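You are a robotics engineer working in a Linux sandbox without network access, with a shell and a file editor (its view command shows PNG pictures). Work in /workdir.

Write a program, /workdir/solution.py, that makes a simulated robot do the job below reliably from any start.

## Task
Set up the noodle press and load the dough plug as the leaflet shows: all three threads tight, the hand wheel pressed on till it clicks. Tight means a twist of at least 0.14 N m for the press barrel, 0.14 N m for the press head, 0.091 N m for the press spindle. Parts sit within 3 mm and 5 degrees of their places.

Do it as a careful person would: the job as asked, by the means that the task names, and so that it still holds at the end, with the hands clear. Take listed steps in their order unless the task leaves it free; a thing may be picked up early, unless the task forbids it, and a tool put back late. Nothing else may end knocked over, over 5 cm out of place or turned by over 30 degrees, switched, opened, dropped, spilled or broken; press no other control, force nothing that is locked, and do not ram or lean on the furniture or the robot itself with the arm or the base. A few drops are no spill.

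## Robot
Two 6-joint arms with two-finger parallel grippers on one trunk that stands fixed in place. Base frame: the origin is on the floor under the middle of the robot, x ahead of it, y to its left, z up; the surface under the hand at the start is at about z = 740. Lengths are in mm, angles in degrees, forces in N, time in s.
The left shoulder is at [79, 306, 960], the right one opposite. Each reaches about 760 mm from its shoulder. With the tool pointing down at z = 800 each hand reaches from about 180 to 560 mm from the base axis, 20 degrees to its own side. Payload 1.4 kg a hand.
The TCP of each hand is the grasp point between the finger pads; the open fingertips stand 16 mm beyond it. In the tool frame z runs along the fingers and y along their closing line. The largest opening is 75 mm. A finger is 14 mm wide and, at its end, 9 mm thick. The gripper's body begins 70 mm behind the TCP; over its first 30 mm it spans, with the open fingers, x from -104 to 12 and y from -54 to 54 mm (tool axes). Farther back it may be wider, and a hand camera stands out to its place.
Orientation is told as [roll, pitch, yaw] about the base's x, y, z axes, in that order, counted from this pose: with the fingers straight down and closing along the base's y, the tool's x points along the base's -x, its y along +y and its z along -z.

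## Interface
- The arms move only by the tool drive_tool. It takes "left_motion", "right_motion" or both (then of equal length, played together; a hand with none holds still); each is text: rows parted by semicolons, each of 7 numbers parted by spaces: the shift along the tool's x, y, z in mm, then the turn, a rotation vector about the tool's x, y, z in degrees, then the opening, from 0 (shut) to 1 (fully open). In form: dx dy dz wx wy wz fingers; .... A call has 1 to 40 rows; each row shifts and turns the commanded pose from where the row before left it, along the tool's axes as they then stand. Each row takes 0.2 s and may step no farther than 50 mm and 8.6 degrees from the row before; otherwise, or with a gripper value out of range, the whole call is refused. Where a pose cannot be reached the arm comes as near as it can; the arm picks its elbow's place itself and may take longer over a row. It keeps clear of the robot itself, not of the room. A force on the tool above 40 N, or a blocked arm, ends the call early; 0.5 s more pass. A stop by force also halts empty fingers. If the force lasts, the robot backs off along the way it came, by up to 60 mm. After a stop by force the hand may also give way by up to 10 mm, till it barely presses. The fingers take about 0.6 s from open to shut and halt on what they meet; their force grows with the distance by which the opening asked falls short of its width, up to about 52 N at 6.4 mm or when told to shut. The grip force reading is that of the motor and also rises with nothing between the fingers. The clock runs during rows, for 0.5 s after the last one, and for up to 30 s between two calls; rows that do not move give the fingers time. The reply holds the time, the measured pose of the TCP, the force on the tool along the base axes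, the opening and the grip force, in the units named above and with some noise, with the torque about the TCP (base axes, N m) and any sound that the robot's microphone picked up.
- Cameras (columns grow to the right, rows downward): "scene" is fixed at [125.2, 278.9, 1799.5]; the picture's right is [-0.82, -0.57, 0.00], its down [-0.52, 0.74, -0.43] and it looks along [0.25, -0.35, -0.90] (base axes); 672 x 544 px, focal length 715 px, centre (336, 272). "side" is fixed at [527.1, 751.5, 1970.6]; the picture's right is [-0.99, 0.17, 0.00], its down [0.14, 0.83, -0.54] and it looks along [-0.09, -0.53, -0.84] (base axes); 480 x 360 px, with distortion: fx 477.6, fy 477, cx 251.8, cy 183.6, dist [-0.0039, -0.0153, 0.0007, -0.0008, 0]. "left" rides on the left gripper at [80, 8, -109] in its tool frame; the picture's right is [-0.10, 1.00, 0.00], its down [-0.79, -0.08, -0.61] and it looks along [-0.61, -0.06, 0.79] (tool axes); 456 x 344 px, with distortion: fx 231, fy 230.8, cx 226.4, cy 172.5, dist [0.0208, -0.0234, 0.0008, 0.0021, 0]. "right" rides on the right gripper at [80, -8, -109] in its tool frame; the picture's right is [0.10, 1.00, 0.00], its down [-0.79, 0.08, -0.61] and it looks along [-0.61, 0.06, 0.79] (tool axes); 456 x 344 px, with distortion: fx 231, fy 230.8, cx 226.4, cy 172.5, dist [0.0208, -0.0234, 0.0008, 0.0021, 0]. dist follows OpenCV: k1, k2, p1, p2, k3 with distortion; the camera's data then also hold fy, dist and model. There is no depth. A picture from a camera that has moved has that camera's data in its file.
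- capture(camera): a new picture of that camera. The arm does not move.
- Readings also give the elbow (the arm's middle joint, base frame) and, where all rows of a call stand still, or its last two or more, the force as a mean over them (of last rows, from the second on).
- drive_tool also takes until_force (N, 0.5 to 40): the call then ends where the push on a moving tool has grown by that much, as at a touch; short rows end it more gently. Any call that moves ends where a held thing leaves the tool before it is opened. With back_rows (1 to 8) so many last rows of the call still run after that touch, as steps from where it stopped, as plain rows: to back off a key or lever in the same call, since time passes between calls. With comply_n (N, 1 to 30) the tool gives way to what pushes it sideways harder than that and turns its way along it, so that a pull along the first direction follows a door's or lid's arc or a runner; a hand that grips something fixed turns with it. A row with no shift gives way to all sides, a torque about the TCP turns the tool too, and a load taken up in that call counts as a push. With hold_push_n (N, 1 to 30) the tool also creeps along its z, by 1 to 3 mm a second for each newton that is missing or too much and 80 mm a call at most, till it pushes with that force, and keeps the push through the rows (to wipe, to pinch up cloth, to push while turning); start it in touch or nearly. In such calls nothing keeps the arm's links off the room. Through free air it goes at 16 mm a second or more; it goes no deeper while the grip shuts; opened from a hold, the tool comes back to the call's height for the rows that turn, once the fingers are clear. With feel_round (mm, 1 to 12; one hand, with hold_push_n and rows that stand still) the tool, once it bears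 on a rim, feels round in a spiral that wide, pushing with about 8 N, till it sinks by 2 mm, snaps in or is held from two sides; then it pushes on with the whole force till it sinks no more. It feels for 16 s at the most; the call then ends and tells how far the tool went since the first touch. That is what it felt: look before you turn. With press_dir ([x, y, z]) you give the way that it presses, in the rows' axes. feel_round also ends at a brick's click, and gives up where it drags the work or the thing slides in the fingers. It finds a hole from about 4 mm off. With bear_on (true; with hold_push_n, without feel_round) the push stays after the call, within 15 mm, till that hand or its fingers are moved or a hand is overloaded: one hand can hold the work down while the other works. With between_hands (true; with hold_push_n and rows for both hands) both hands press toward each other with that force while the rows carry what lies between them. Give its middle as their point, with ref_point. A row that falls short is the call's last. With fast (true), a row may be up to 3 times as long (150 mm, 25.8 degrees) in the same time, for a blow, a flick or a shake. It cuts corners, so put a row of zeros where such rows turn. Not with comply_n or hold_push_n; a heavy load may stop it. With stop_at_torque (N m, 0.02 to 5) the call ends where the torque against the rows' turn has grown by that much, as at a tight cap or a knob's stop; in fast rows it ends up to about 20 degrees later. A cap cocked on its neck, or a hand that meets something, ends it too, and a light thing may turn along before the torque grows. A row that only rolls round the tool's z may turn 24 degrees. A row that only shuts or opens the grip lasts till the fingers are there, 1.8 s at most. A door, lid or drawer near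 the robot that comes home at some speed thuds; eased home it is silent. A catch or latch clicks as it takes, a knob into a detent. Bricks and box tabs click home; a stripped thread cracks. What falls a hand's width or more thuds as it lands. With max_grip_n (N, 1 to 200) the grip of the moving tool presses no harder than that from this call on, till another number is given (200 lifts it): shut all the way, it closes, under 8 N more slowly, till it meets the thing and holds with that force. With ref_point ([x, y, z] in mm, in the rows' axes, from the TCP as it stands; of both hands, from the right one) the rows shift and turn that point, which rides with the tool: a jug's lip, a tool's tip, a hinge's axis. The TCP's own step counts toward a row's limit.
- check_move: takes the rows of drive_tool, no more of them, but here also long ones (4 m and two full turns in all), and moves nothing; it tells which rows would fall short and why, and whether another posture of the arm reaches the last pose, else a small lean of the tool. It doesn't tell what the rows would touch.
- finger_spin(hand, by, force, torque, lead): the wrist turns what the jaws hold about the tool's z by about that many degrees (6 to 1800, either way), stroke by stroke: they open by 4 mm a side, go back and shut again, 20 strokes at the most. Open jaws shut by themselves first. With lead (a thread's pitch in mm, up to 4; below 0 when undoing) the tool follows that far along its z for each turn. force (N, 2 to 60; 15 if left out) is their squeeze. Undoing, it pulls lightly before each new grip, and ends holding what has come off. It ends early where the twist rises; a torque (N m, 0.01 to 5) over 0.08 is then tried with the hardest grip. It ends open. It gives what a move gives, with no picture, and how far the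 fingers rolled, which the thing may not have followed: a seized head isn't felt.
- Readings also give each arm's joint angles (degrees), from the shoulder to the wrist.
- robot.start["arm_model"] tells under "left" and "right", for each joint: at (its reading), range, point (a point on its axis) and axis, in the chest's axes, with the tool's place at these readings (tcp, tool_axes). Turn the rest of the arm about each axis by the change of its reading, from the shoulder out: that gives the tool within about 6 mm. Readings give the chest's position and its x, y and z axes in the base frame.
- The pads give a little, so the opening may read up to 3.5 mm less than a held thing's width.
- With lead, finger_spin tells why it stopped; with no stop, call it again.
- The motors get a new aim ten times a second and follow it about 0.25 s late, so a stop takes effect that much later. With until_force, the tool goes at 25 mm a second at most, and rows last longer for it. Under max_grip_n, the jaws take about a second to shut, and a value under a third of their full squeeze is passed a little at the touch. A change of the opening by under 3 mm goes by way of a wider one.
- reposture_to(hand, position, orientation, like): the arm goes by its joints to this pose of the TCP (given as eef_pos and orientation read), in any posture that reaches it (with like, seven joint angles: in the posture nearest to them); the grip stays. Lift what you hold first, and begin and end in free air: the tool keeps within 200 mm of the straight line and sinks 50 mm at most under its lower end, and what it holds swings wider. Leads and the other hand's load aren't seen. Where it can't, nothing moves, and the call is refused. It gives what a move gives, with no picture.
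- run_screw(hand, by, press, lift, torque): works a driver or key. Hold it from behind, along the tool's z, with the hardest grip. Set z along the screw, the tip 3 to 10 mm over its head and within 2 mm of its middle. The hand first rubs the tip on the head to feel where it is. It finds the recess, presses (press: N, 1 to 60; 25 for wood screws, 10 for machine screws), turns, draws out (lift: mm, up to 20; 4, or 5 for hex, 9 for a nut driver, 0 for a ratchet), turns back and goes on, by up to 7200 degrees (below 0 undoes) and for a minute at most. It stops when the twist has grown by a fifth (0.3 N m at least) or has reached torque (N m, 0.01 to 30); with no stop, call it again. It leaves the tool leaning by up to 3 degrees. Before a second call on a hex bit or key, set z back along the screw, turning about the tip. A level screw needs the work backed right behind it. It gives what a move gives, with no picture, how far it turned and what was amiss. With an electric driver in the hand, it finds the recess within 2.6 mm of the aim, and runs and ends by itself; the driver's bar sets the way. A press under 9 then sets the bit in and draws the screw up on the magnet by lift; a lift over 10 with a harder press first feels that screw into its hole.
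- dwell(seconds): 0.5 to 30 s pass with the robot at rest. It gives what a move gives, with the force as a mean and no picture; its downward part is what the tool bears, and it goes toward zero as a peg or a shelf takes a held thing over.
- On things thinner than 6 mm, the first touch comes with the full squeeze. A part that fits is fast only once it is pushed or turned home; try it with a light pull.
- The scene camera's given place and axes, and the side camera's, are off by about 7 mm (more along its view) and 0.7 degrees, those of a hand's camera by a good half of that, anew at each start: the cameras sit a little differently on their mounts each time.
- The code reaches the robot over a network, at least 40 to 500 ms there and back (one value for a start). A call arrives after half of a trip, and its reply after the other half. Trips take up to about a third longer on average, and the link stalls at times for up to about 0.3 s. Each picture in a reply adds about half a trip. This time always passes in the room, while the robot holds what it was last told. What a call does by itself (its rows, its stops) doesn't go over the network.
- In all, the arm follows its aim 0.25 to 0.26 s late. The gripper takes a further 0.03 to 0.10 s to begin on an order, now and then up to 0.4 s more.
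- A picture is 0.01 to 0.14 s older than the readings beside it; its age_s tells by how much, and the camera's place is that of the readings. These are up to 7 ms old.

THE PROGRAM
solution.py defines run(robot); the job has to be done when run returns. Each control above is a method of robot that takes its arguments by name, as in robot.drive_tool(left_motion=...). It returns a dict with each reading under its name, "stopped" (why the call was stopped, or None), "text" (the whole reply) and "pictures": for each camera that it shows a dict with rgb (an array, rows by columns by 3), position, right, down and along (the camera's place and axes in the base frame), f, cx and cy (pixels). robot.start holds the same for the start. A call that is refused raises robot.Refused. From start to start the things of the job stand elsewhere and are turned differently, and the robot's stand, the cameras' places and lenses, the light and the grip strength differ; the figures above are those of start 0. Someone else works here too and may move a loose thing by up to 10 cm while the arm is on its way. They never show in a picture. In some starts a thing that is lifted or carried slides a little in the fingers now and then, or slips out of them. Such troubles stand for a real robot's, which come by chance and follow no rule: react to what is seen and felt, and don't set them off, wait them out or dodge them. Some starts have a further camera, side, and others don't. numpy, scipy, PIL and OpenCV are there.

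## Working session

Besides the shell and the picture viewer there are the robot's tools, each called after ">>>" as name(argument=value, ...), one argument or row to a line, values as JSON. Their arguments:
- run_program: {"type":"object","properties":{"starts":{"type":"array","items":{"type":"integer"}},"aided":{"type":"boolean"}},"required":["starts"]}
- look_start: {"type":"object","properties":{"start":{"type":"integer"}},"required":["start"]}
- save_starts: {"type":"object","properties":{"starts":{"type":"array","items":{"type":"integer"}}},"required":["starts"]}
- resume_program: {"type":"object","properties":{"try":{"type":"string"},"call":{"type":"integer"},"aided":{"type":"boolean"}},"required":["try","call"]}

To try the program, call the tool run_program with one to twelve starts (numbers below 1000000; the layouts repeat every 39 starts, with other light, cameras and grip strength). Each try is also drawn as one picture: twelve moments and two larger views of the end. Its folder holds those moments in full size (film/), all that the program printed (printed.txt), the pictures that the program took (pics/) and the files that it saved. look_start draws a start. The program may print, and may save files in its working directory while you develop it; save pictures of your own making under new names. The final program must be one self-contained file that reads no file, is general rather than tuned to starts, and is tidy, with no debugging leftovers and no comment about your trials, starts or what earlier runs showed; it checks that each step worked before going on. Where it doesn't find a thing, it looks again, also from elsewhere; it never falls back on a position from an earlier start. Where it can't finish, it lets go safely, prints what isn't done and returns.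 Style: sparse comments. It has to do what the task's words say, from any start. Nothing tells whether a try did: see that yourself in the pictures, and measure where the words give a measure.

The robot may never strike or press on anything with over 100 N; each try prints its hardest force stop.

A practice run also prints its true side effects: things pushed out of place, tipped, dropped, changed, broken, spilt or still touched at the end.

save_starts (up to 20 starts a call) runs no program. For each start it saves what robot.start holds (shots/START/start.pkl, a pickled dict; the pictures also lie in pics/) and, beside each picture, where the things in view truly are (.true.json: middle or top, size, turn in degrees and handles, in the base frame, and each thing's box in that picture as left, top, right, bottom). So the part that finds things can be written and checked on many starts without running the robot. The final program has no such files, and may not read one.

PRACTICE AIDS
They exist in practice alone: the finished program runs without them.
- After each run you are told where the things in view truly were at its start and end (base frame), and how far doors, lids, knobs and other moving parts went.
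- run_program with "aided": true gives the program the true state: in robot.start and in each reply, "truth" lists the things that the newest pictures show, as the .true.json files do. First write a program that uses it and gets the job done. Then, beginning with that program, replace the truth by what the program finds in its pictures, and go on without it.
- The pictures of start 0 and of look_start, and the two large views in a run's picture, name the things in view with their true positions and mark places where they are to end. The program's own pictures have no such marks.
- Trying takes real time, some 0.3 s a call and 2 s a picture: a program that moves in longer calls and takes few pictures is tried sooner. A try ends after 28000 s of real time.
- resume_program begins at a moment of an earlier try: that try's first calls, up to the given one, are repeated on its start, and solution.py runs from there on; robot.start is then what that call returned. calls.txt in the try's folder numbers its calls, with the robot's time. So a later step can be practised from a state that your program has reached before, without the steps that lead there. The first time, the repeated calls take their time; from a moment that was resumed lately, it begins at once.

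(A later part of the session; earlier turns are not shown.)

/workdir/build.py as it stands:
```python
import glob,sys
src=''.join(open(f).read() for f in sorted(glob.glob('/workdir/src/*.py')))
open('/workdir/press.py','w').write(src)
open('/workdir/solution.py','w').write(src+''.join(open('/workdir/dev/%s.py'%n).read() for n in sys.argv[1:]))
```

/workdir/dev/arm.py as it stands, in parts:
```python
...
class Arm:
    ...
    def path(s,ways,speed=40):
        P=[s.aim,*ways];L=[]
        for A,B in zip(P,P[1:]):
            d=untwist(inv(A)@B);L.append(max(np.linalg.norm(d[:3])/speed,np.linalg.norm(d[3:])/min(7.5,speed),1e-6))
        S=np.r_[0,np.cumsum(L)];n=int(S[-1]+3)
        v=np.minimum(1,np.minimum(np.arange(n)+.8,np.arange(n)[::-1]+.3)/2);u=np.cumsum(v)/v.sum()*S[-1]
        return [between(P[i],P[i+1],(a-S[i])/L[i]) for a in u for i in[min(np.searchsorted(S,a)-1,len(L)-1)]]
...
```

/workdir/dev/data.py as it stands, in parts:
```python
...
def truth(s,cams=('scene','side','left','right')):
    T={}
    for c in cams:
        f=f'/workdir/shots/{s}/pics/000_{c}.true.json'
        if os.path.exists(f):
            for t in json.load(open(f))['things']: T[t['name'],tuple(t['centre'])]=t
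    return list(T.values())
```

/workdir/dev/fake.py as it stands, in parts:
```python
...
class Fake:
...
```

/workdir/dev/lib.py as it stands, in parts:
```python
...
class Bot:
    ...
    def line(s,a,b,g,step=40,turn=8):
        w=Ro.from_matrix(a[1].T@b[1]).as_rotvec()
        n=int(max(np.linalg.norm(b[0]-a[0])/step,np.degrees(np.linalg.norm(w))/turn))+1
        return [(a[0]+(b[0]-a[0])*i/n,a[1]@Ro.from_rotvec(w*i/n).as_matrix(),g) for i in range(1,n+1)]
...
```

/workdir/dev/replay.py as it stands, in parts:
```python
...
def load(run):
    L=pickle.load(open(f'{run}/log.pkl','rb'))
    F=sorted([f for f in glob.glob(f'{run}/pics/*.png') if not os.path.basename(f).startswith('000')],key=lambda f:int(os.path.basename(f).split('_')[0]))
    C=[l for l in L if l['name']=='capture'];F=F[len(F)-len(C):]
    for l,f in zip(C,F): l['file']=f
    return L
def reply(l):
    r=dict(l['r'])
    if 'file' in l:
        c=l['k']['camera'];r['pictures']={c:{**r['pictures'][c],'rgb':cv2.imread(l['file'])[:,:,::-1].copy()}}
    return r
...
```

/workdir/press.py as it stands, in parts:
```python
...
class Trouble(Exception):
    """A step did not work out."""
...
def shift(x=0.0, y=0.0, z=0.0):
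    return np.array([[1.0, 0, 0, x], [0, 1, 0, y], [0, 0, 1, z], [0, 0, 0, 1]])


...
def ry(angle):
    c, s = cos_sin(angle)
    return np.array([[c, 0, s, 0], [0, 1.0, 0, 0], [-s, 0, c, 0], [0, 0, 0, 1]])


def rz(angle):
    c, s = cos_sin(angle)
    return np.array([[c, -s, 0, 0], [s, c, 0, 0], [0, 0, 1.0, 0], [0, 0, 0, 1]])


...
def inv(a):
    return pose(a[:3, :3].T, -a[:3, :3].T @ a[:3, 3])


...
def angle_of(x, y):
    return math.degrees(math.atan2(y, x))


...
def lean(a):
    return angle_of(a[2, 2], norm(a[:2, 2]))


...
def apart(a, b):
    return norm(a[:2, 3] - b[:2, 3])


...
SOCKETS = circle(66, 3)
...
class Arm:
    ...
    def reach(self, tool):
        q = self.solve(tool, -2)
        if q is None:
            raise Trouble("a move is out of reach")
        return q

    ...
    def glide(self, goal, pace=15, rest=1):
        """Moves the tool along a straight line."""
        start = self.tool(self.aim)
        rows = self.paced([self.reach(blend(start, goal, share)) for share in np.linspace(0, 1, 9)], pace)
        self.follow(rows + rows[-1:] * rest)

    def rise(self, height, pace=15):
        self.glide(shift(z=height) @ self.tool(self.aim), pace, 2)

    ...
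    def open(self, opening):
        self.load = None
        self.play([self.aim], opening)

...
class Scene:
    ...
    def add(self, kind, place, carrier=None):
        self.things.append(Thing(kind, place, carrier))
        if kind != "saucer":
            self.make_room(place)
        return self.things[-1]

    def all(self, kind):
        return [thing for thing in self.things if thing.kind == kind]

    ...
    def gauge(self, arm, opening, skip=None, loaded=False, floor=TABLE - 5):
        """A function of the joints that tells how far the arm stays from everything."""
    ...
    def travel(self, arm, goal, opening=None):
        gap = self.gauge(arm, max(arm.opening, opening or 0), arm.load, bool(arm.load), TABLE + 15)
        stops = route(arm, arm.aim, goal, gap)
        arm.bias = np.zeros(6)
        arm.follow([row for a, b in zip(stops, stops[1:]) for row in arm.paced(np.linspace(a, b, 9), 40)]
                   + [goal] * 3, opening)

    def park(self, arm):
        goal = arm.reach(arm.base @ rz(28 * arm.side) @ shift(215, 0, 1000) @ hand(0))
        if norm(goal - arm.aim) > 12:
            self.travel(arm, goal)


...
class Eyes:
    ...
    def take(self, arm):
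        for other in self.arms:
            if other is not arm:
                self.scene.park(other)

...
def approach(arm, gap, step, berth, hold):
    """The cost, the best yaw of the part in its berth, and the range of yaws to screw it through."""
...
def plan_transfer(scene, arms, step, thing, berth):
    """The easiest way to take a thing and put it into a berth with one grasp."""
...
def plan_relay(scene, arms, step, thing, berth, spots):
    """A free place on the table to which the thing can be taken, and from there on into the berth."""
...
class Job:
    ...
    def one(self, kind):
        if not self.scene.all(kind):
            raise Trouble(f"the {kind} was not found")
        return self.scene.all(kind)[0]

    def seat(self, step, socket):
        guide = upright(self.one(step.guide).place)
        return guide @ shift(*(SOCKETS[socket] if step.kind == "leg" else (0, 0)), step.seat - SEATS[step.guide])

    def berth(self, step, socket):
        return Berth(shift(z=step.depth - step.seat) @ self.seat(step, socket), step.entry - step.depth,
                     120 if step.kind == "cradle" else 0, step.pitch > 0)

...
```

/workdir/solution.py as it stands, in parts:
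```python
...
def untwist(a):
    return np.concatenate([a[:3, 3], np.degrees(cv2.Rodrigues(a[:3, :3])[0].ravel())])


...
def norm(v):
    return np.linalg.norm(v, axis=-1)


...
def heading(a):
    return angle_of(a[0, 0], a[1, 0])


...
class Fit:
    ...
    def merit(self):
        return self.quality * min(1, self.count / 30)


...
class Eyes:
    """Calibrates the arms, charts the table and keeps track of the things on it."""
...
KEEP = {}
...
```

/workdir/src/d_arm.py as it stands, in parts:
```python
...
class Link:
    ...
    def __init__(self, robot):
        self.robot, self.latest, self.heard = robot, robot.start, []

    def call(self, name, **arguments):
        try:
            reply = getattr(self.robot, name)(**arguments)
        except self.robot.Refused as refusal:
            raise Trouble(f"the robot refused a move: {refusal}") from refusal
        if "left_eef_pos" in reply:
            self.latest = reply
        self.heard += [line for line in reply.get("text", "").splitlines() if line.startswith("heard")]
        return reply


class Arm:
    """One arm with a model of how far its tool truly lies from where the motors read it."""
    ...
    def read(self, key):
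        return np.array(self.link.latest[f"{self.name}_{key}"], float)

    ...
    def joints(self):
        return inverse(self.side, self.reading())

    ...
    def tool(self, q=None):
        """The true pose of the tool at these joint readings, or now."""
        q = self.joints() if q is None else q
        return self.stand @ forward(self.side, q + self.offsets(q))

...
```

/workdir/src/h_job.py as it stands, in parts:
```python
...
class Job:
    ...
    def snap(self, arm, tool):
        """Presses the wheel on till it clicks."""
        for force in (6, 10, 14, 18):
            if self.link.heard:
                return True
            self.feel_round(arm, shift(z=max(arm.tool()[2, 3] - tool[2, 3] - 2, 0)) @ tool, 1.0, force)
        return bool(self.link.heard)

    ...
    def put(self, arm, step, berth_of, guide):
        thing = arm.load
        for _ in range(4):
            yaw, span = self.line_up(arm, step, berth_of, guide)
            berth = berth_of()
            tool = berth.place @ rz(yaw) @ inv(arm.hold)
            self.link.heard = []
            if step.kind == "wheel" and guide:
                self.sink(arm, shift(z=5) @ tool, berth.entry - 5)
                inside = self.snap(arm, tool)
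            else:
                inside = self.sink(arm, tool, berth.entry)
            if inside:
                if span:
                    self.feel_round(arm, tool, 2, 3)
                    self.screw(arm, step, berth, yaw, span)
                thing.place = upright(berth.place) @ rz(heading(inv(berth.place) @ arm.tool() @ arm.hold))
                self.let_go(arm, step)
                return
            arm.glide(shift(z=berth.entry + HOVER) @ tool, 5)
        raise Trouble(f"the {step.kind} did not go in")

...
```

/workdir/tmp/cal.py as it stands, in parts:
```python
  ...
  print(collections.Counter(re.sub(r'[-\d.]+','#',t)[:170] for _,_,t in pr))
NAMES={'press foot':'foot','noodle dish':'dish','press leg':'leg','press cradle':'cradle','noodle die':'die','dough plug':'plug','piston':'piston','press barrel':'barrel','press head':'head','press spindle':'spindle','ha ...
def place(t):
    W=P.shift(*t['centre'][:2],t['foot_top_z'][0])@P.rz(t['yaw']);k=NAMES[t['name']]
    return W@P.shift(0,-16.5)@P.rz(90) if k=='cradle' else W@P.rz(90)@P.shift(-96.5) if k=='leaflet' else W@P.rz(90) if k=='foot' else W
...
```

```bash
cd /workdir; cat > tmp/plan.py <<'EOF'
import sys,time;sys.path[:0]=['/workdir','/workdir/dev','/workdir/tmp']
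import press as P,numpy as np,data,fake
from cal import NAMES,place
np.set_printoptions(suppress=True,precision=1,linewidth=200)
def setup(s):
    job=P.Job(fake.Fake(P,s));sc=job.scene
    seen=[];sc.leaflet=None
    for t in data.truth(s):
        k=NAMES.get(t['name'])
        if not k: continue
        W=place(t)
        if any(k==a and P.apart(W,b)<10 for a,b in seen): continue
        seen.append((k,W))
        if k=='leaflet': sc.leaflet=W
        else: sc.add(k,W)
    if not sc.all('rack'):
        L=np.array([l.place[:2,3] for l in sc.all('leg')]);d=L[0]-L[-1]
        sc.add('rack',P.shift(*L.mean(0),740)@P.rz(P.angle_of(*d)))
    F=sc.all('foot')[0].place
    if sc.leaflet is None:
        xs=[t.place[0,3]+t.shape.radius*(t.kind!='rack') for t in sc.things if abs(t.place[1,3]-F[1,3])<200]
        sc.leaflet=P.shift(max(xs)+25,F[1,3],740)
    for l in sc.all('leg'): l.carrier=sc.all('rack')[0]
    sc.charted=True
    job.eyes.bare_spots=np.array([(x,y,60) for x in range(220,600,30) for y in range(-400,400,30) if x<sc.leaflet[0,3]-40])
    return job,[k for k,_ in seen]
def dry(s):
    job,k=setup(s);sc=job.scene;out=[]
    for a in job.arms: sc.park(a)
    todo=[]
    for step in P.STEPS:
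        if step.kind=='leg':
            foot=job.one('foot').place
            sockets=sorted(range(3),key=lambda i:-P.apart(foot@P.shift(*P.SOCKETS[i]),job.arms[1].base))
            todo+=[(step,l,i) for l,i in zip(sorted(sc.all('leg'),key=lambda l:l.place[1,3]),sockets)]
        else: todo.append((step,job.one(step.kind),0))
    for step,thing,i in todo:
        t=time.time();b=job.berth(step,i);p=P.plan_transfer(sc,job.arms,step,thing,b);txt=step.kind[:4]+' '
        legs=[b]
        if p.cost>12:
            h=P.plan_relay(sc,job.arms,step,thing,b,job.eyes.bare_spots);txt+='(%.0f)'%p.cost+('R ' if h else 'NORELAY ')
            if h: legs=[h,b]
        for b in legs:
          try:
            p=P.plan_transfer(sc,job.arms,step,thing,b);a=p.arm
            if a is None: raise P.Trouble('noplan')
            tilt=P.lean(p.grasp@P.ry(180))
            job.eyes.take(a);sc.travel(a,a.reach(P.shift(z=step.clearance+10)@thing.place@p.grasp),step.width+15)
            a.load,a.hold=thing,P.inv(p.grasp);thing.carrier=None
            c,yaw,span=P.approach(a,sc.gauge(a,step.width+15,thing),step,b,a.hold)
            sc.travel(a,a.reach(P.shift(z=b.entry+10)@b.place@P.rz(yaw)@P.inv(a.hold)))
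            txt+='%s%d/%.1f%s '%(a.name[0],round(tilt),p.cost,'[%d]'%(span[0]-span[1]) if span else '')
            a.glide(b.place@P.rz(yaw)@P.inv(a.hold));a.open(step.width+15);a.rise(step.clearance)
          except P.Trouble as e: txt+='FAIL:'+str(e)
          thing.place=b.place
          for a in job.arms: a.load=None
        thing.place=job.seat(step,i);thing.carrier=job.one(step.guide)
        out.append(txt+('T%.0f'%(time.time()-t) if time.time()-t>3 else ''))
    print(s,job.one('foot').place[:2,3],'t%.0f'%job.link.latest['t'],'|'.join(out),flush=True)
if __name__=='__main__':
  for s in map(int,sys.argv[1:]): dry(s)
EOF
(OMP_NUM_THREADS=1 python tmp/plan.py $(seq 0 19) > tmp/p1.txt 2>&1 &  OMP_NUM_THREADS=1 python tmp/plan.py $(seq 20 38) > tmp/p2.txt 2>&1; wait); cat tmp/p1.txt tmp/p2.txt
```

```text
0 [457. -86.] t173 dish l22/2.7 |leg l35/3.5 |leg l28/2.5 |leg l20/1.5 |crad l28/3.3 |die r0/2.2 |barr r10/2.2[150] |plug r10/1.8 |pist r10/2.0 |head r20/4.1[130] |spin r28/4.1[110] |whee r20/1.9 
1 [336.   0.] t186 dish r22/2.7 T3|leg l0/1.0 |leg l0/1.0 |leg l10/0.9 |crad l0/1.2 |die r0/2.1 |barr l20/2.4[190] |plug r10/1.7 |pist r10/2.1 |head r10/3.1[170] |spin r20/3.6[110] |whee r20/1.9 
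2 [431. -39.] t189 dish r24/2.8 T4|leg l28/2.7 |leg l0/1.0 |leg l0/0.9 |crad l10/1.5 |die r0/2.2 |barr r20/2.6[160] |plug r10/1.7 |pist r10/2.0 |head r20/4.1[130] |spin l35/5.4[90] |whee r20/2.0 
3 [300. -40.] t181 dish r22/2.7 T5|leg l10/1.1 |leg l0/0.9 |leg l0/0.7 |crad l0/1.1 |die l0/2.2 |barr r0/1.3[230] |plug r0/1.5 |pist r0/1.7 |head r0/2.5[230] |spin r10/2.9[100] |whee r10/1.6 
4 [295.  33.] t191 dish l22/2.7 T4|leg l0/0.9 |leg l0/0.9 |leg l0/0.6 |crad l0/1.2 |die r0/2.1 |barr r10/2.3[220] |plug r10/1.7 |pist l0/1.8 |head r10/3.1[170] |spin l10/2.8[100] |whee l10/1.3 
5 [354.  15.] t188 dish l22/2.7 T3|leg l0/1.1 |leg l0/0.9 |leg l0/0.7 |crad l0/1.3 |die r0/2.1 |barr r10/1.8[190] |plug r10/1.7 |pist l20/2.6 |head r10/3.7[110] |spin l20/3.3[100] |whee l20/2.0 
6 [ 363. -208.] t181 dish r22/2.7 |leg l42/4.6 |leg l35/3.6 |leg l20/1.5 |crad l35/3.9 |die r0/2.1 |barr r0/1.4[230] |plug r0/2.0 |pist r0/1.7 |head r10/2.8[220] |spin r20/2.9[140] |whee r10/1.6 
7 [465. -74.] t186 dish l22/2.7 |leg r35/3.3 |leg l28/2.6 |leg l10/0.8 |crad l28/2.8 |die r10/2.4 |barr r20/2.7[140] |plug r20/2.7 |pist r20/2.6 |head r20/4.2[110] |spin r28/4.2[90] |whee r20/2.0 
8 [ 483. -173.] t205 dish r22/2.7 T3|leg r35/3.4 |leg r42/4.4 |leg l28/2.3 |crad r28/3.0 |die r0/2.1 |barr r10/1.9[170] |plug r10/1.7 |pist r10/2.0 |head r42/7.9[150] |spin (13)R l42/4.5 r20/4.0[70] T16|whee r20/1.9 
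9 [ 443. -120.] t183 dish r22/2.7 |leg l35/3.5 |leg l28/2.6 |leg l28/2.3 |crad l28/3.3 |die r0/2.1 |barr r10/1.7[210] |plug r10/2.1 |pist r35/4.4 |head r20/3.8[150] |spin r35/5.1[120] |whee r20/1.8 
10 [ 283. -118.] t177 dish l22/2.7 T4|leg l20/1.8 |leg l20/1.8 |leg l0/0.6 |crad l10/1.9 |die r0/2.1 |barr r0/1.4[230] |plug r10/1.7 |pist r0/1.7 |head r0/2.5[240] |spin r10/2.3[140] |whee r10/1.6 
11 [375. -32.] t188 dish r22/2.7 T3|leg l20/1.7 |leg l0/0.9 |leg l0/0.7 |crad l0/1.3 |die r0/2.2 |barr r20/2.4[190] |plug r10/1.7 |pist r10/2.0 |head r10/3.2[160] |spin l28/4.2[100] |whee r20/1.9 
12 [323. -31.] t182 dish l22/2.7 T4|leg l0/1.0 |leg l0/0.9 |leg l0/0.7 |crad l0/1.3 |die l10/2.3 |barr l10/1.7[210] |plug r0/1.8 |pist r0/1.7 |head r10/2.8[210] |spin l20/3.4[90] |whee r20/1.9 
13 [408. -81.] t182 dish l22/2.7 |leg l28/2.5 |leg l20/1.8 |leg l0/0.7 |crad l20/2.1 |die r0/2.1 |barr r10/1.6[220] |plug r10/1.6 |pist r20/2.9 |head r10/3.1[160] |spin r20/3.6[110] |whee r20/2.2 
14 [393. -55.] t186 dish r22/2.7 |leg l20/1.8 |leg l0/0.9 |leg l0/0.7 |crad l10/1.9 |die r10/2.6 |barr r10/2.0[220] |plug r10/1.7 |pist r10/2.2 |head r10/3.2[160] |spin l28/6.6[80] |whee r20/1.9 
15 [418. -74.] t194 dish r22/2.7 |leg l28/2.6 |leg l20/1.8 |leg l10/0.9 |crad l20/2.0 |die r0/2.1 |barr r10/1.6[210] |plug r10/2.4 |pist r10/2.0 |head r28/4.8[150] |spin l35/5.7[70] |whee r20/1.9 
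16 [ 365. -198.] t181 dish r22/2.7 |leg r42/4.5 |leg l28/2.7 |leg l20/1.5 |crad l28/3.0 |die r10/2.3 |barr r10/1.8[220] |plug r0/2.1 |pist r20/2.6 |head r0/2.5[230] |spin r20/3.1[140] |whee r10/1.3 
17 [328. -32.] t177 dish l22/2.7 |leg l10/1.1 |leg l0/1.0 |leg l10/0.8 |crad l0/1.4 |die r10/2.3 |barr r0/1.3[240] |plug r0/1.6 |pist r0/1.7 |head r10/2.8[200] |spin r20/3.2[120] |whee r20/1.9 
18 [523.  21.] t194 dish l22/2.7 |leg l35/3.4 |leg l28/2.6 |leg l28/2.3 |crad l20/2.1 |die l20/3.0 |barr r35/5.9[80] |plug r35/4.1 |pist l35/4.4 |head r42/7.6[90] |spin l42/7.0[80] |whee r42/4.8 
19 [ 322. -137.] t180 dish r22/2.7 T3|leg l20/1.8 |leg l20/1.8 |leg l0/0.6 |crad l20/2.3 |die r10/2.3 |barr r10/1.6[220] |plug r10/1.9 |pist r0/1.7 |head r0/2.5[240] |spin r28/6.2[140] |whee r10/1.3 
20 [360. -71.] t178 dish l22/2.7 |leg l20/1.8 |leg l10/1.1 |leg l0/0.7 |crad l10/1.5 |die l20/3.0 |barr r0/1.5[230] |plug r0/1.5 |pist r0/1.7 |head r10/2.8[210] |spin l28/4.5[90] |whee r20/1.9 
21 [ 392. -105.] t185 dish r22/2.7 T4|leg l28/2.6 |leg l20/1.7 |leg l20/1.5 |crad l20/2.0 |die r0/2.1 |barr r20/2.8[200] |plug r0/1.8 |pist r20/2.7 |head r10/2.9[200] |spin r28/3.9[130] |whee r20/2.0 
22 [272. -82.] t175 dish l22/2.7 |leg l10/1.2 |leg l0/0.9 |leg l0/0.7 |crad l0/1.5 |die r0/2.2 |barr r0/1.4[240] |plug r0/1.5 |pist r20/5.5 |head r0/2.5[240] |spin r10/2.4[130] |whee r10/1.2 
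23 [270.  -3.] t187 dish r22/2.7 T4|leg l0/0.8 |leg l0/0.8 |leg l0/0.6 |crad l0/1.2 |die r0/2.1 |barr r0/1.5[230] |plug r0/1.5 |pist r10/2.6 |head r0/2.5[240] |spin l20/3.0[120] |whee r10/1.2 
24 [ 423. -133.] t175 dish l22/2.7 |leg l35/3.5 |leg l35/3.5 |leg l10/0.8 |crad l28/3.1 |die r0/2.1 |barr r0/1.4[230] |plug r10/1.8 |pist r10/2.0 |head r10/3.1[180] |spin r28/4.1[130] |whee r20/1.9 
25 [ 394. -226.] t194 dish r22/2.7 T3|leg r35/3.4 |leg l35/3.6 |leg l28/2.3 |crad r28/3.2 |die r0/2.1 |barr r0/1.4[230] |plug r0/1.8 |pist r10/2.0 |head r20/3.5[190] |spin l60/11.3[70] |whee r10/1.5 
26 [284. -39.] t182 dish l22/2.7 |leg l0/0.9 |leg l0/1.0 |leg l0/0.6 |crad l0/1.2 |die r10/3.0 |barr r0/1.3[230] |plug r0/2.0 |pist r10/2.9 |head r0/2.5[230] T3|spin r10/2.7[110] |whee r10/1.3 
27 [ 294. -118.] t179 dish l22/2.7 T3|leg l20/1.9 |leg l10/1.1 |leg l0/0.7 |crad l10/1.9 |die r20/2.9 |barr r0/1.6[230] |plug r0/1.5 |pist r0/1.7 |head r0/2.5[230] |spin l28/4.5[80] |whee r10/1.3 
28 [332. -39.] t182 dish l22/2.7 |leg l10/1.1 |leg l0/0.9 |leg l0/0.7 |crad l0/1.3 |die r0/2.1 |barr r0/1.4[230] |plug r0/1.9 |pist r0/1.7 |head r10/2.8[210] |spin l28/3.9[120] |whee l20/1.9 
29 [399.  33.] t195 dish l22/2.7 |leg l10/1.1 |leg l10/1.1 |leg l10/0.9 |crad l0/1.2 |die r10/2.3 |barr l20/2.7[170] |plug l10/1.7 |pist r28/3.5 |head r20/4.3[110] |spin l28/4.1[110] |whee r28/2.7 
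30 [292. -49.] t179 dish l22/2.7 T3|leg l0/0.9 |leg l0/0.9 |leg l0/0.6 |crad l0/1.3 |die r0/2.1 |barr r0/1.6[230] |plug r0/2.0 |pist r0/1.7 |head r0/2.5[230] |spin r20/3.1[140] |whee r10/1.4 
31 [ 403. -166.] t194 dish r22/2.7 T3|leg r28/2.4 |leg r35/3.3 |leg l20/1.5 |crad l28/3.0 |die r0/2.1 |barr r10/1.6[220] |plug r20/2.5 |pist r10/2.0 |head r0/2.5[230] |spin l54/9.3[90] |whee r20/2.2 
32 [ 304. -180.] t175 dish r22/2.7 |leg r28/2.4 |leg l28/2.6 |leg l10/0.8 |crad r10/1.5 |die r0/2.2 |barr r0/1.4[230] |plug r10/1.8 |pist r0/1.7 |head r0/2.5[240] |spin r10/2.2[150] |whee r10/1.3 
33 [380. -11.] t204 dish r22/2.7 T3|leg l10/1.1 |leg l0/1.0 |leg l0/0.7 |crad l0/1.2 |die l10/3.6 |barr r10/2.0[200] |plug r10/1.7 |pist r10/3.1 |head (12)R r20/3.2 r10/3.5[110] T21|spin l28/4.1[110] |whee r20/2.1 
34 [ 354. -131.] t181 dish r22/2.7 |leg l28/2.7 |leg l20/1.8 |leg l20/1.4 |crad l20/2.0 |die r0/2.1 |barr r0/1.3[230] |plug r0/1.5 |pist r0/1.7 |head r20/3.5[200] |spin r10/2.5[120] |whee r20/1.9 
35 [434. -16.] t179 dish l22/2.7 |leg l20/1.7 |leg l20/1.8 |leg l20/1.5 |crad l10/1.5 |die r10/2.8 |barr r20/2.8[140] |plug r20/2.4 |pist r20/2.6 |head r20/4.3[110] |spin r28/4.5[100] |whee r28/2.9 
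36 [296. -84.] t178 dish l22/2.7 |leg l10/1.1 |leg l10/1.1 |leg l0/0.6 |crad l0/1.2 |die r10/2.3 |barr r0/1.3[230] |plug r0/1.5 |pist r0/2.1 |head r0/2.5[230] |spin r10/2.4[130] |whee r10/1.6 
37 [415.  49.] t193 dish l22/2.7 |leg l10/1.1 |leg l20/1.8 |leg l20/1.5 |crad l0/1.2 |die r10/2.4 |barr r20/3.3[100] |plug r20/2.3 |pist l20/2.8 |head r28/5.2[110] |spin l42/8.1[130] |whee r28/2.9 
38 [ 345. -196.] t177 dish r22/2.7 T3|leg r28/2.4 |leg l35/3.8 |leg l10/0.8 |crad r20/2.1 |die r0/2.1 |barr r0/1.4[230] |plug r0/1.9 |pist r0/1.7 |head r0/2.5[230] |spin r20/4.5[140] |whee r10/1.3 
```

```bash
cd /workdir; python - <<'EOF'
import pickle,glob
for r in ['runs/020_start3','runs/019_start3','runs/018_start3']:
    L=pickle.load(open(r+'/log.pkl','rb'))
    for l in L:
        if l['r'].get('heard'): print(r,l['name'],repr(l['r']['heard']))
l=[l for l in L if l['name']=='drive_tool'][-1]
print({k:v for k,v in l['r'].items() if k not in('truth','text')});print(l['r']['text']);print(len(l['r'].get('truth',[])))
L=pickle.load(open('runs/023_start17/log.pkl','rb'))
l=[l for l in L if l['name']=='capture'][-3];print(l['r'].keys(),l['r']['pictures'],[t['name'] for t in l['r']['truth']], l['r']['text'])
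EOF
```

```text
runs/019_start3 drive_tool 'snap'
runs/018_start3 drive_tool 'thud'
{'stopped': None, 't': 744.7, 'left_eef_pos': [301.7, 380.6, 957.8], 'left_orientation': [0.0, 1.5, 20.6], 'left_contact_force': [-0.4, 0.2, -0.3], 'left_torque': [-0.01, 0.03, -0.03], 'left_grip_width': 75.1, 'left_grasp_force': 0.1, 'left_joint angles': [-18.8, 7.4, 0.0, 102.0, 72.0, 89.9, 1.8], 'left_elbow': [109.1, 315.6, 1220.7], 'right_eef_pos': [298.2, -18.1, 1047.1], 'right_orientation': [8.2, -25.2, 42.3], 'right_contact_force': [-2.0, -1.5, -3.3], 'right_torque': [0.02, -0.07, -0.01], 'right_grip_width': 75.1, 'right_grasp_force': 0.0, 'right_joint angles': [46.5, 8.7, 0.0, 81.2, 64.4, 83.6, 3.8], 'right_elbow': [99.2, -257.0, 1220.3], "right joints allow a turn about the tool's z of": [120.0, -120.0], 'chest position': [0.1, 0.1, 960.0], 'chest axes': [[1.0, 0.0, 0.0], [0.0, 1.0, 0.0], [0.0, 0.0, 1.0]], 'stops so far': '2, the hardest at 51 N', 'pictures': {}}
t: 744.7
left_eef_pos: [301.7, 380.6, 957.8]
left_orientation: [0.0, 1.5, 20.6]
left_contact_force: [-0.4, 0.2, -0.3]
left_torque: [-0.01, 0.03, -0.03]
left_grip_width: 75.1
left_grasp_force: 0.1
left_joint angles: [-18.8, 7.4, 0.0, 102.0, 72.0, 89.9, 1.8]
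left_elbow: [109.1, 315.6, 1220.7]
right_eef_pos: [298.2, -18.1, 1047.1]
right_orientation: [8.2, -25.2, 42.3]
right_contact_force: [-2.0, -1.5, -3.3]
right_torque: [0.02, -0.07, -0.01]
right_grip_width: 75.1
right_grasp_force: 0.0
right_joint angles: [46.5, 8.7, 0.0, 81.2, 64.4, 83.6, 3.8]
right_elbow: [99.2, -257.0, 1220.3]
right joints allow a turn about the tool's z of: [120.0, -120.0]
chest position: [0.1, 0.1, 960.0]
chest axes: [[1.0, 0.0, 0.0], [0.0, 1.0, 0.0], [0.0, 0.0, 1.0]]
stops so far: 2, the hardest at 51 N
16
dict_keys(['stopped', 'text', 'taken', 'truth', 'pictures']) {'left': {'position': array([116. , -60. , 948.6]), 'right': array([-0.0664,  0.9971,  0.0366]), 'down': array([ 4.792e-01, -3.000e-04,  8.777e-01]), 'along': array([ 0.8752,  0.0758, -0.4778]), 'f': 231.0, 'cx': 226.4, 'cy': 172.5, 'fy': 230.8, 'dist': array([ 0.0208, -0.0234,  0.0008,  0.0021,  0.    ]), 'model': 'radial', 'age_s': 0.024}} ['press foot', 'noodle dish', 'press leg', 'press leg', 'press leg', 'press cradle', 'noodle die', 'dough plug', 'piston', 'press barrel', 'press head', 'press spindle', 'hand wheel', 'dough saucer'] taken
```

```bash
cd /workdir; python - <<'EOF'
import re
p='src/d_arm.py';s=open(p).read()
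s=s.replace('''self.heard += [line for line in reply.get("text", "").splitlines() if line.startswith("heard")]''','''self.heard += reply.get("heard") or ""''').replace('robot, robot.start, []','robot, robot.start, ""')
open(p,'w').write(s)
p='src/h_job.py';s=open(p).read()
s=s.replace('''            if self.link.heard:
                return True''','''            if "snap" in self.link.heard:
                return True''').replace('return bool(self.link.heard)','return "snap" in self.link.heard').replace('self.link.heard = []','self.link.heard = ""')
open(p,'w').write(s)
EOF
cat > dev/trace.py <<'EOF'

_TF = open('trace.txt', 'w', buffering=1)
_NAMES = {'foot': 'press foot', 'dish': 'noodle dish', 'leg': 'press leg', 'cradle': 'press cradle', 'die': 'noodle die', 'plug': 'dough plug', 'piston': 'piston', 'barrel': 'press barrel', 'head': 'press head', 'spindle': 'press spindle', 'wheel': 'hand wheel', 'rack': 'pin rack', 'saucer': 'dough saucer'}
def _f(v, n=1): return '[' + ' '.join('%.*f' % (n, x) for x in np.ravel(v)) + ']'
def TR(*a):
    L = KEEP['robot'].log
    t = next(l['r']['t'] for l in reversed(L) if 't' in l['r'])
    print('%4d %6.1f' % (len(L) - 1, t), *a, file=_TF)
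def _tru(thing, place=None):
    place = thing.place if place is None else place
    T = KEEP['robot'].log[-1]['r'].get('truth') or []
    T = [t for t in T if t['name'] == _NAMES[thing.kind]]
    if not T: return ''
    t = min(T, key=lambda t: norm(np.array(t['centre'][:2]) - place[:2, 3]))
    W = shift(*t['centre'][:2], t['foot_top_z'][0]) @ rz(t['yaw'])
    if thing.kind == 'cradle': W = W @ shift(0, -16.5)
    return 'true%s t%s err%s' % (_f(W[:3, 3], 0), t['tilt'], _f(place[:3, 3] - W[:3, 3]))
def _pl(p): return '%s y%.0f l%.1f' % (_f(p[:3, 3]), heading(p), lean(p))
def _wrap(cls, name, before=None, after=None):
    old = getattr(cls, name, None)
    if old is None: return
    def f(*a, **k):
        if before:
            try: TR(name, before(*a, **k))
            except Exception as e: TR(name, 'trace?', repr(e))
        try: r = old(*a, **k)
        except Trouble as e:
            TR(name, 'TROUBLE', e); raise
        if after:
            try: s = after(r, *a, **k)
            except Exception as e: s = 'trace? ' + repr(e)
            if s is not None: TR('  ' + name, s)
        return r
    setattr(cls, name, f)
def _arm(a): return 'F%s Mz%.2f w%.1f z%.1f' % (_f(a.read('contact_force'), 0), a.read('torque')[2], a.read('grip_width'), a.tool()[2, 3])
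_fit0 = Eyes.fit
_M = []
def _fit(s, view, thing, *a, **k):
    r = _fit0(s, view, thing, *a, **k); _M.append(r); return r
Eyes.fit = _fit
def _ms():
    s = 'q%.2f/%d' % (_M[0].quality, _M[0].count) if _M else ''
    if len(_M) > 1: s += ' best%.2f of %d' % (max(f.merit() for f in _M), len(_M))
    _M.clear(); return s
exec(open('/workdir/dev/wraps.py').read()) if False else None
EOF
cat > dev/wraps.py <<'EOF'
def _prep(r, e):
    KEEP['cal'] = {a.name: (a.finger_mount, a.errors, a.frame, a.table_colour) for a in e.arms}
    KEEP['things'] = [(t.kind, t.place) for t in e.scene.things]; KEEP['leaflet'] = e.scene.leaflet
    return 'cpu%.0f leaflet %s\n' % (time.process_time(), _pl(e.scene.leaflet)) + '\n'.join('      %s %s %s' % (t.kind, _pl(t.place), _tru(t)) for t in e.scene.things)
_wrap(Eyes, 'prepare', None, _prep)
_wrap(Arm, 'calibrate', None, lambda r, a, S, p: '%s n%d %s %s' % (a.name, len(S), _f(r[1], 0), _f(a.errors)))
_wrap(Eyes, 'track', None, lambda r, e, v, t, *a: '%s %s %s %s %s' % (t.kind, r, _ms(), _pl(t.place), _tru(t)))
_wrap(Job, 'fit_part', lambda j, s, t, *a: '======== ' + s.kind + ' cpu%.0f' % time.process_time())
_wrap(Job, 'grab', lambda j, a, s, t: '%s tilt%.0f q%s left%s' % (a.name, lean(a.tool() @ ry(180)), _f(a.joints(), 0), _f(untwist(inv(a.tool()) @ a.tool(a.aim)))), lambda r, j, a, s, t: '%s %s' % (r, _arm(a)))
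def _il0(j, v): _M.clear(); KEEP['h0'] = v.arm.hold
_old_il = Job.inspect_load
def _il(j, v):
    _il0(j, v); r = _old_il(j, v); t = v.arm.load
    TR('  load', r, _ms(), 'd', _f(untwist(inv(KEEP['h0']) @ v.arm.hold)), _pl(t.place), _tru(t)); return r
Job.inspect_load = _il
_wrap(Job, 'line_up', None, lambda r, j, a, *k: '%s q%s bias%s' % (r, _f(a.joints(), 0), _f(a.bias)))
_wrap(Job, 'sink', None, lambda r, j, a, tool, e, *k: '%s off%s %s %s' % (r, _f((a.tool() - tool)[:3, 3]), _arm(a), _tru(a.load, a.tool() @ a.hold)))
_wrap(Job, 'feel_round', None, lambda r, j, a, tool, rad, f: 'r%.1f f%.1f %s %s %s' % (rad, f, _arm(a), _tru(a.load, a.tool() @ a.hold), j.link.heard))
_wrap(Job, 'screw', None, lambda r, j, a, *k: '%s %s' % (r, _tru(a.load)))
_wrap(Job, 'check', None, lambda r, j, a, s, t, *k: '%s %s %s' % (_ms(), _f(r[1]) if isinstance(r, tuple) else r, _tru(t)))
_wrap(Arm, 'shut', None, lambda r, a, f: '%.1f %s' % (r, _arm(a)))
_old_play = Arm.play
def _play(a, rows, opening=None, **k):
    r = _old_play(a, rows, opening, **k)
    if r or 'stop_at_torque' in k or len(rows) <= 3 and a.load and a.load.kind in ('barrel', 'head', 'spindle') and abs(a.read('torque')[2]) > .12:
        TR('    play', len(rows), (r or '')[-60:], _arm(a), 'q5 %.0f' % a.joints()[5], 'lag%s' % _f(a.aim - a.joints()), _tru(a.load, a.tool() @ a.hold) if a.load else '')
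    return r
Arm.play = _play
EOF
sed -i '/^exec(open/d' dev/trace.py; python build.py hook trace wraps; python -c "import ast;ast.parse(open('solution.py').read())"
```

```text
(no output)
```

>>> run_program(
  starts=[3],
  aided=true,
)

```text
start 3: the program ran to its end; ended at 579 s after 358 calls; force stops 0; side effects: np cradle is still touched; np die is still touched; picture: runs/024_start3/film.png
truly, at the start (base frame, mm): press foot middle [300.0, -40.0, 756.0], turned 88.0 degrees; noodle dish middle [294.0, 192.0, 754.0], turned 100.0 degrees; press leg middle [470.0, 243.0, 790.0], turned -99.0 degrees; press leg middle [462.0, 194.0, 790.0], turned -99.0 degrees; press leg middle [454.0, 145.0, 790.0], turned -99.0 degrees; press cradle middle [295.0, 343.0, 748.0], turned 20.0 degrees; noodle die middle [448.0, 25.0, 749.0], turned 106.0 degrees; dough plug middle [381.0, -448.0, 760.0], turned -166.0 degrees; piston middle [356.0, -297.0, 755.0], turned -99.0 degrees; press barrel middle [473.0, -350.0, 778.0], turned -48.0 degrees; press head middle [452.0, -129.0, 757.0], turned 126.0 degrees; press spindle middle [351.0, 97.0, 767.0], turned 127.0 degrees; hand wheel middle [324.0, -179.0, 753.0], turned 81.0 degrees; pin rack middle [458.0, 169.0, 753.0], turned -99.0 degrees; dough saucer middle [264.0, -430.0, 747.0], turned -90.0 degrees; leaflet middle [616.0, -20.0, 873.0], turned -90.0 degrees
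truly, at the end (base frame, mm): press foot middle [300.0, -40.0, 756.0], turned 88.0 degrees; noodle dish middle [302.0, -42.0, 768.0], turned 65.0 degrees; press leg middle [234.0, -37.0, 799.0], turned -143.0 degrees; press leg middle [335.0, 16.0, 799.0], turned -133.0 degrees; press leg middle [331.0, -98.0, 799.0], turned -152.0 degrees; press cradle middle [309.0, -25.0, 838.0], turned -32.0 degrees; noodle die middle [298.0, -42.0, 855.0], turned 32.0 degrees; dough plug middle [381.0, -448.0, 760.0], turned -166.0 degrees; piston middle [356.0, -297.0, 755.0], turned -99.0 degrees; press barrel middle [473.0, -350.0, 778.0], turned -48.0 degrees; press head middle [452.0, -129.0, 757.0], turned 126.0 degrees; press spindle middle [351.0, 97.0, 767.0], turned 127.0 degrees; hand wheel middle [324.0, -179.0, 753.0], turned 81.0 degrees; dough saucer middle [264.0, -430.0, 747.0], turned -90.0 degrees; pin rack middle [458.0, 169.0, 753.0], turned -99.0 degrees; leaflet middle [616.0, -20.0, 873.0], turned -90.0 degrees
Traceback (most recent call last):
  File "solution.py", line 1388, in run
    try: _run(L)
         ~~~~^^^
  File "solution.py", line 1368, in run
    Job(robot).assemble()
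    ~~~~~~~~~~~~~~~~~~~^^
  File "solution.py", line 1362, in assemble
    self.fit_part(step, self.one(step.kind))
    ~~~~~~~~~~~~~^^^^^^^^^^^^^^^^^^^^^^^^^^^
  File "solution.py", line 1419, in f
    try: r = old(*a, **k)
             ~~~^^^^^^^^^
  File "solution.py", line 1350, in fit_part
    self.put(arm, step, berth_of, self.one(step.guide))
    ~~~~~~~~^^^^^^^^^^^^^^^^^^^^^^^^^^^^^^^^^^^^^^^^^^^
  File "solution.py", line 1314, in put
    yaw, span = self.line_up(arm, step, berth_of, guide)
                ~~~~~~~~~~~~^^^^^^^^^^^^^^^^^^^^^^^^^^^^
  File "solution.py", line 1419, in f
    try: r = old(*a, **k)
             ~~~^^^^^^^^^
  File "solution.py", line 1214, in line_up
    raise Trouble(f"the {step.kind} cannot be brought to its place")
<run_path>.Trouble: the die cannot be brought to its place

cpu 71 calls 359
```

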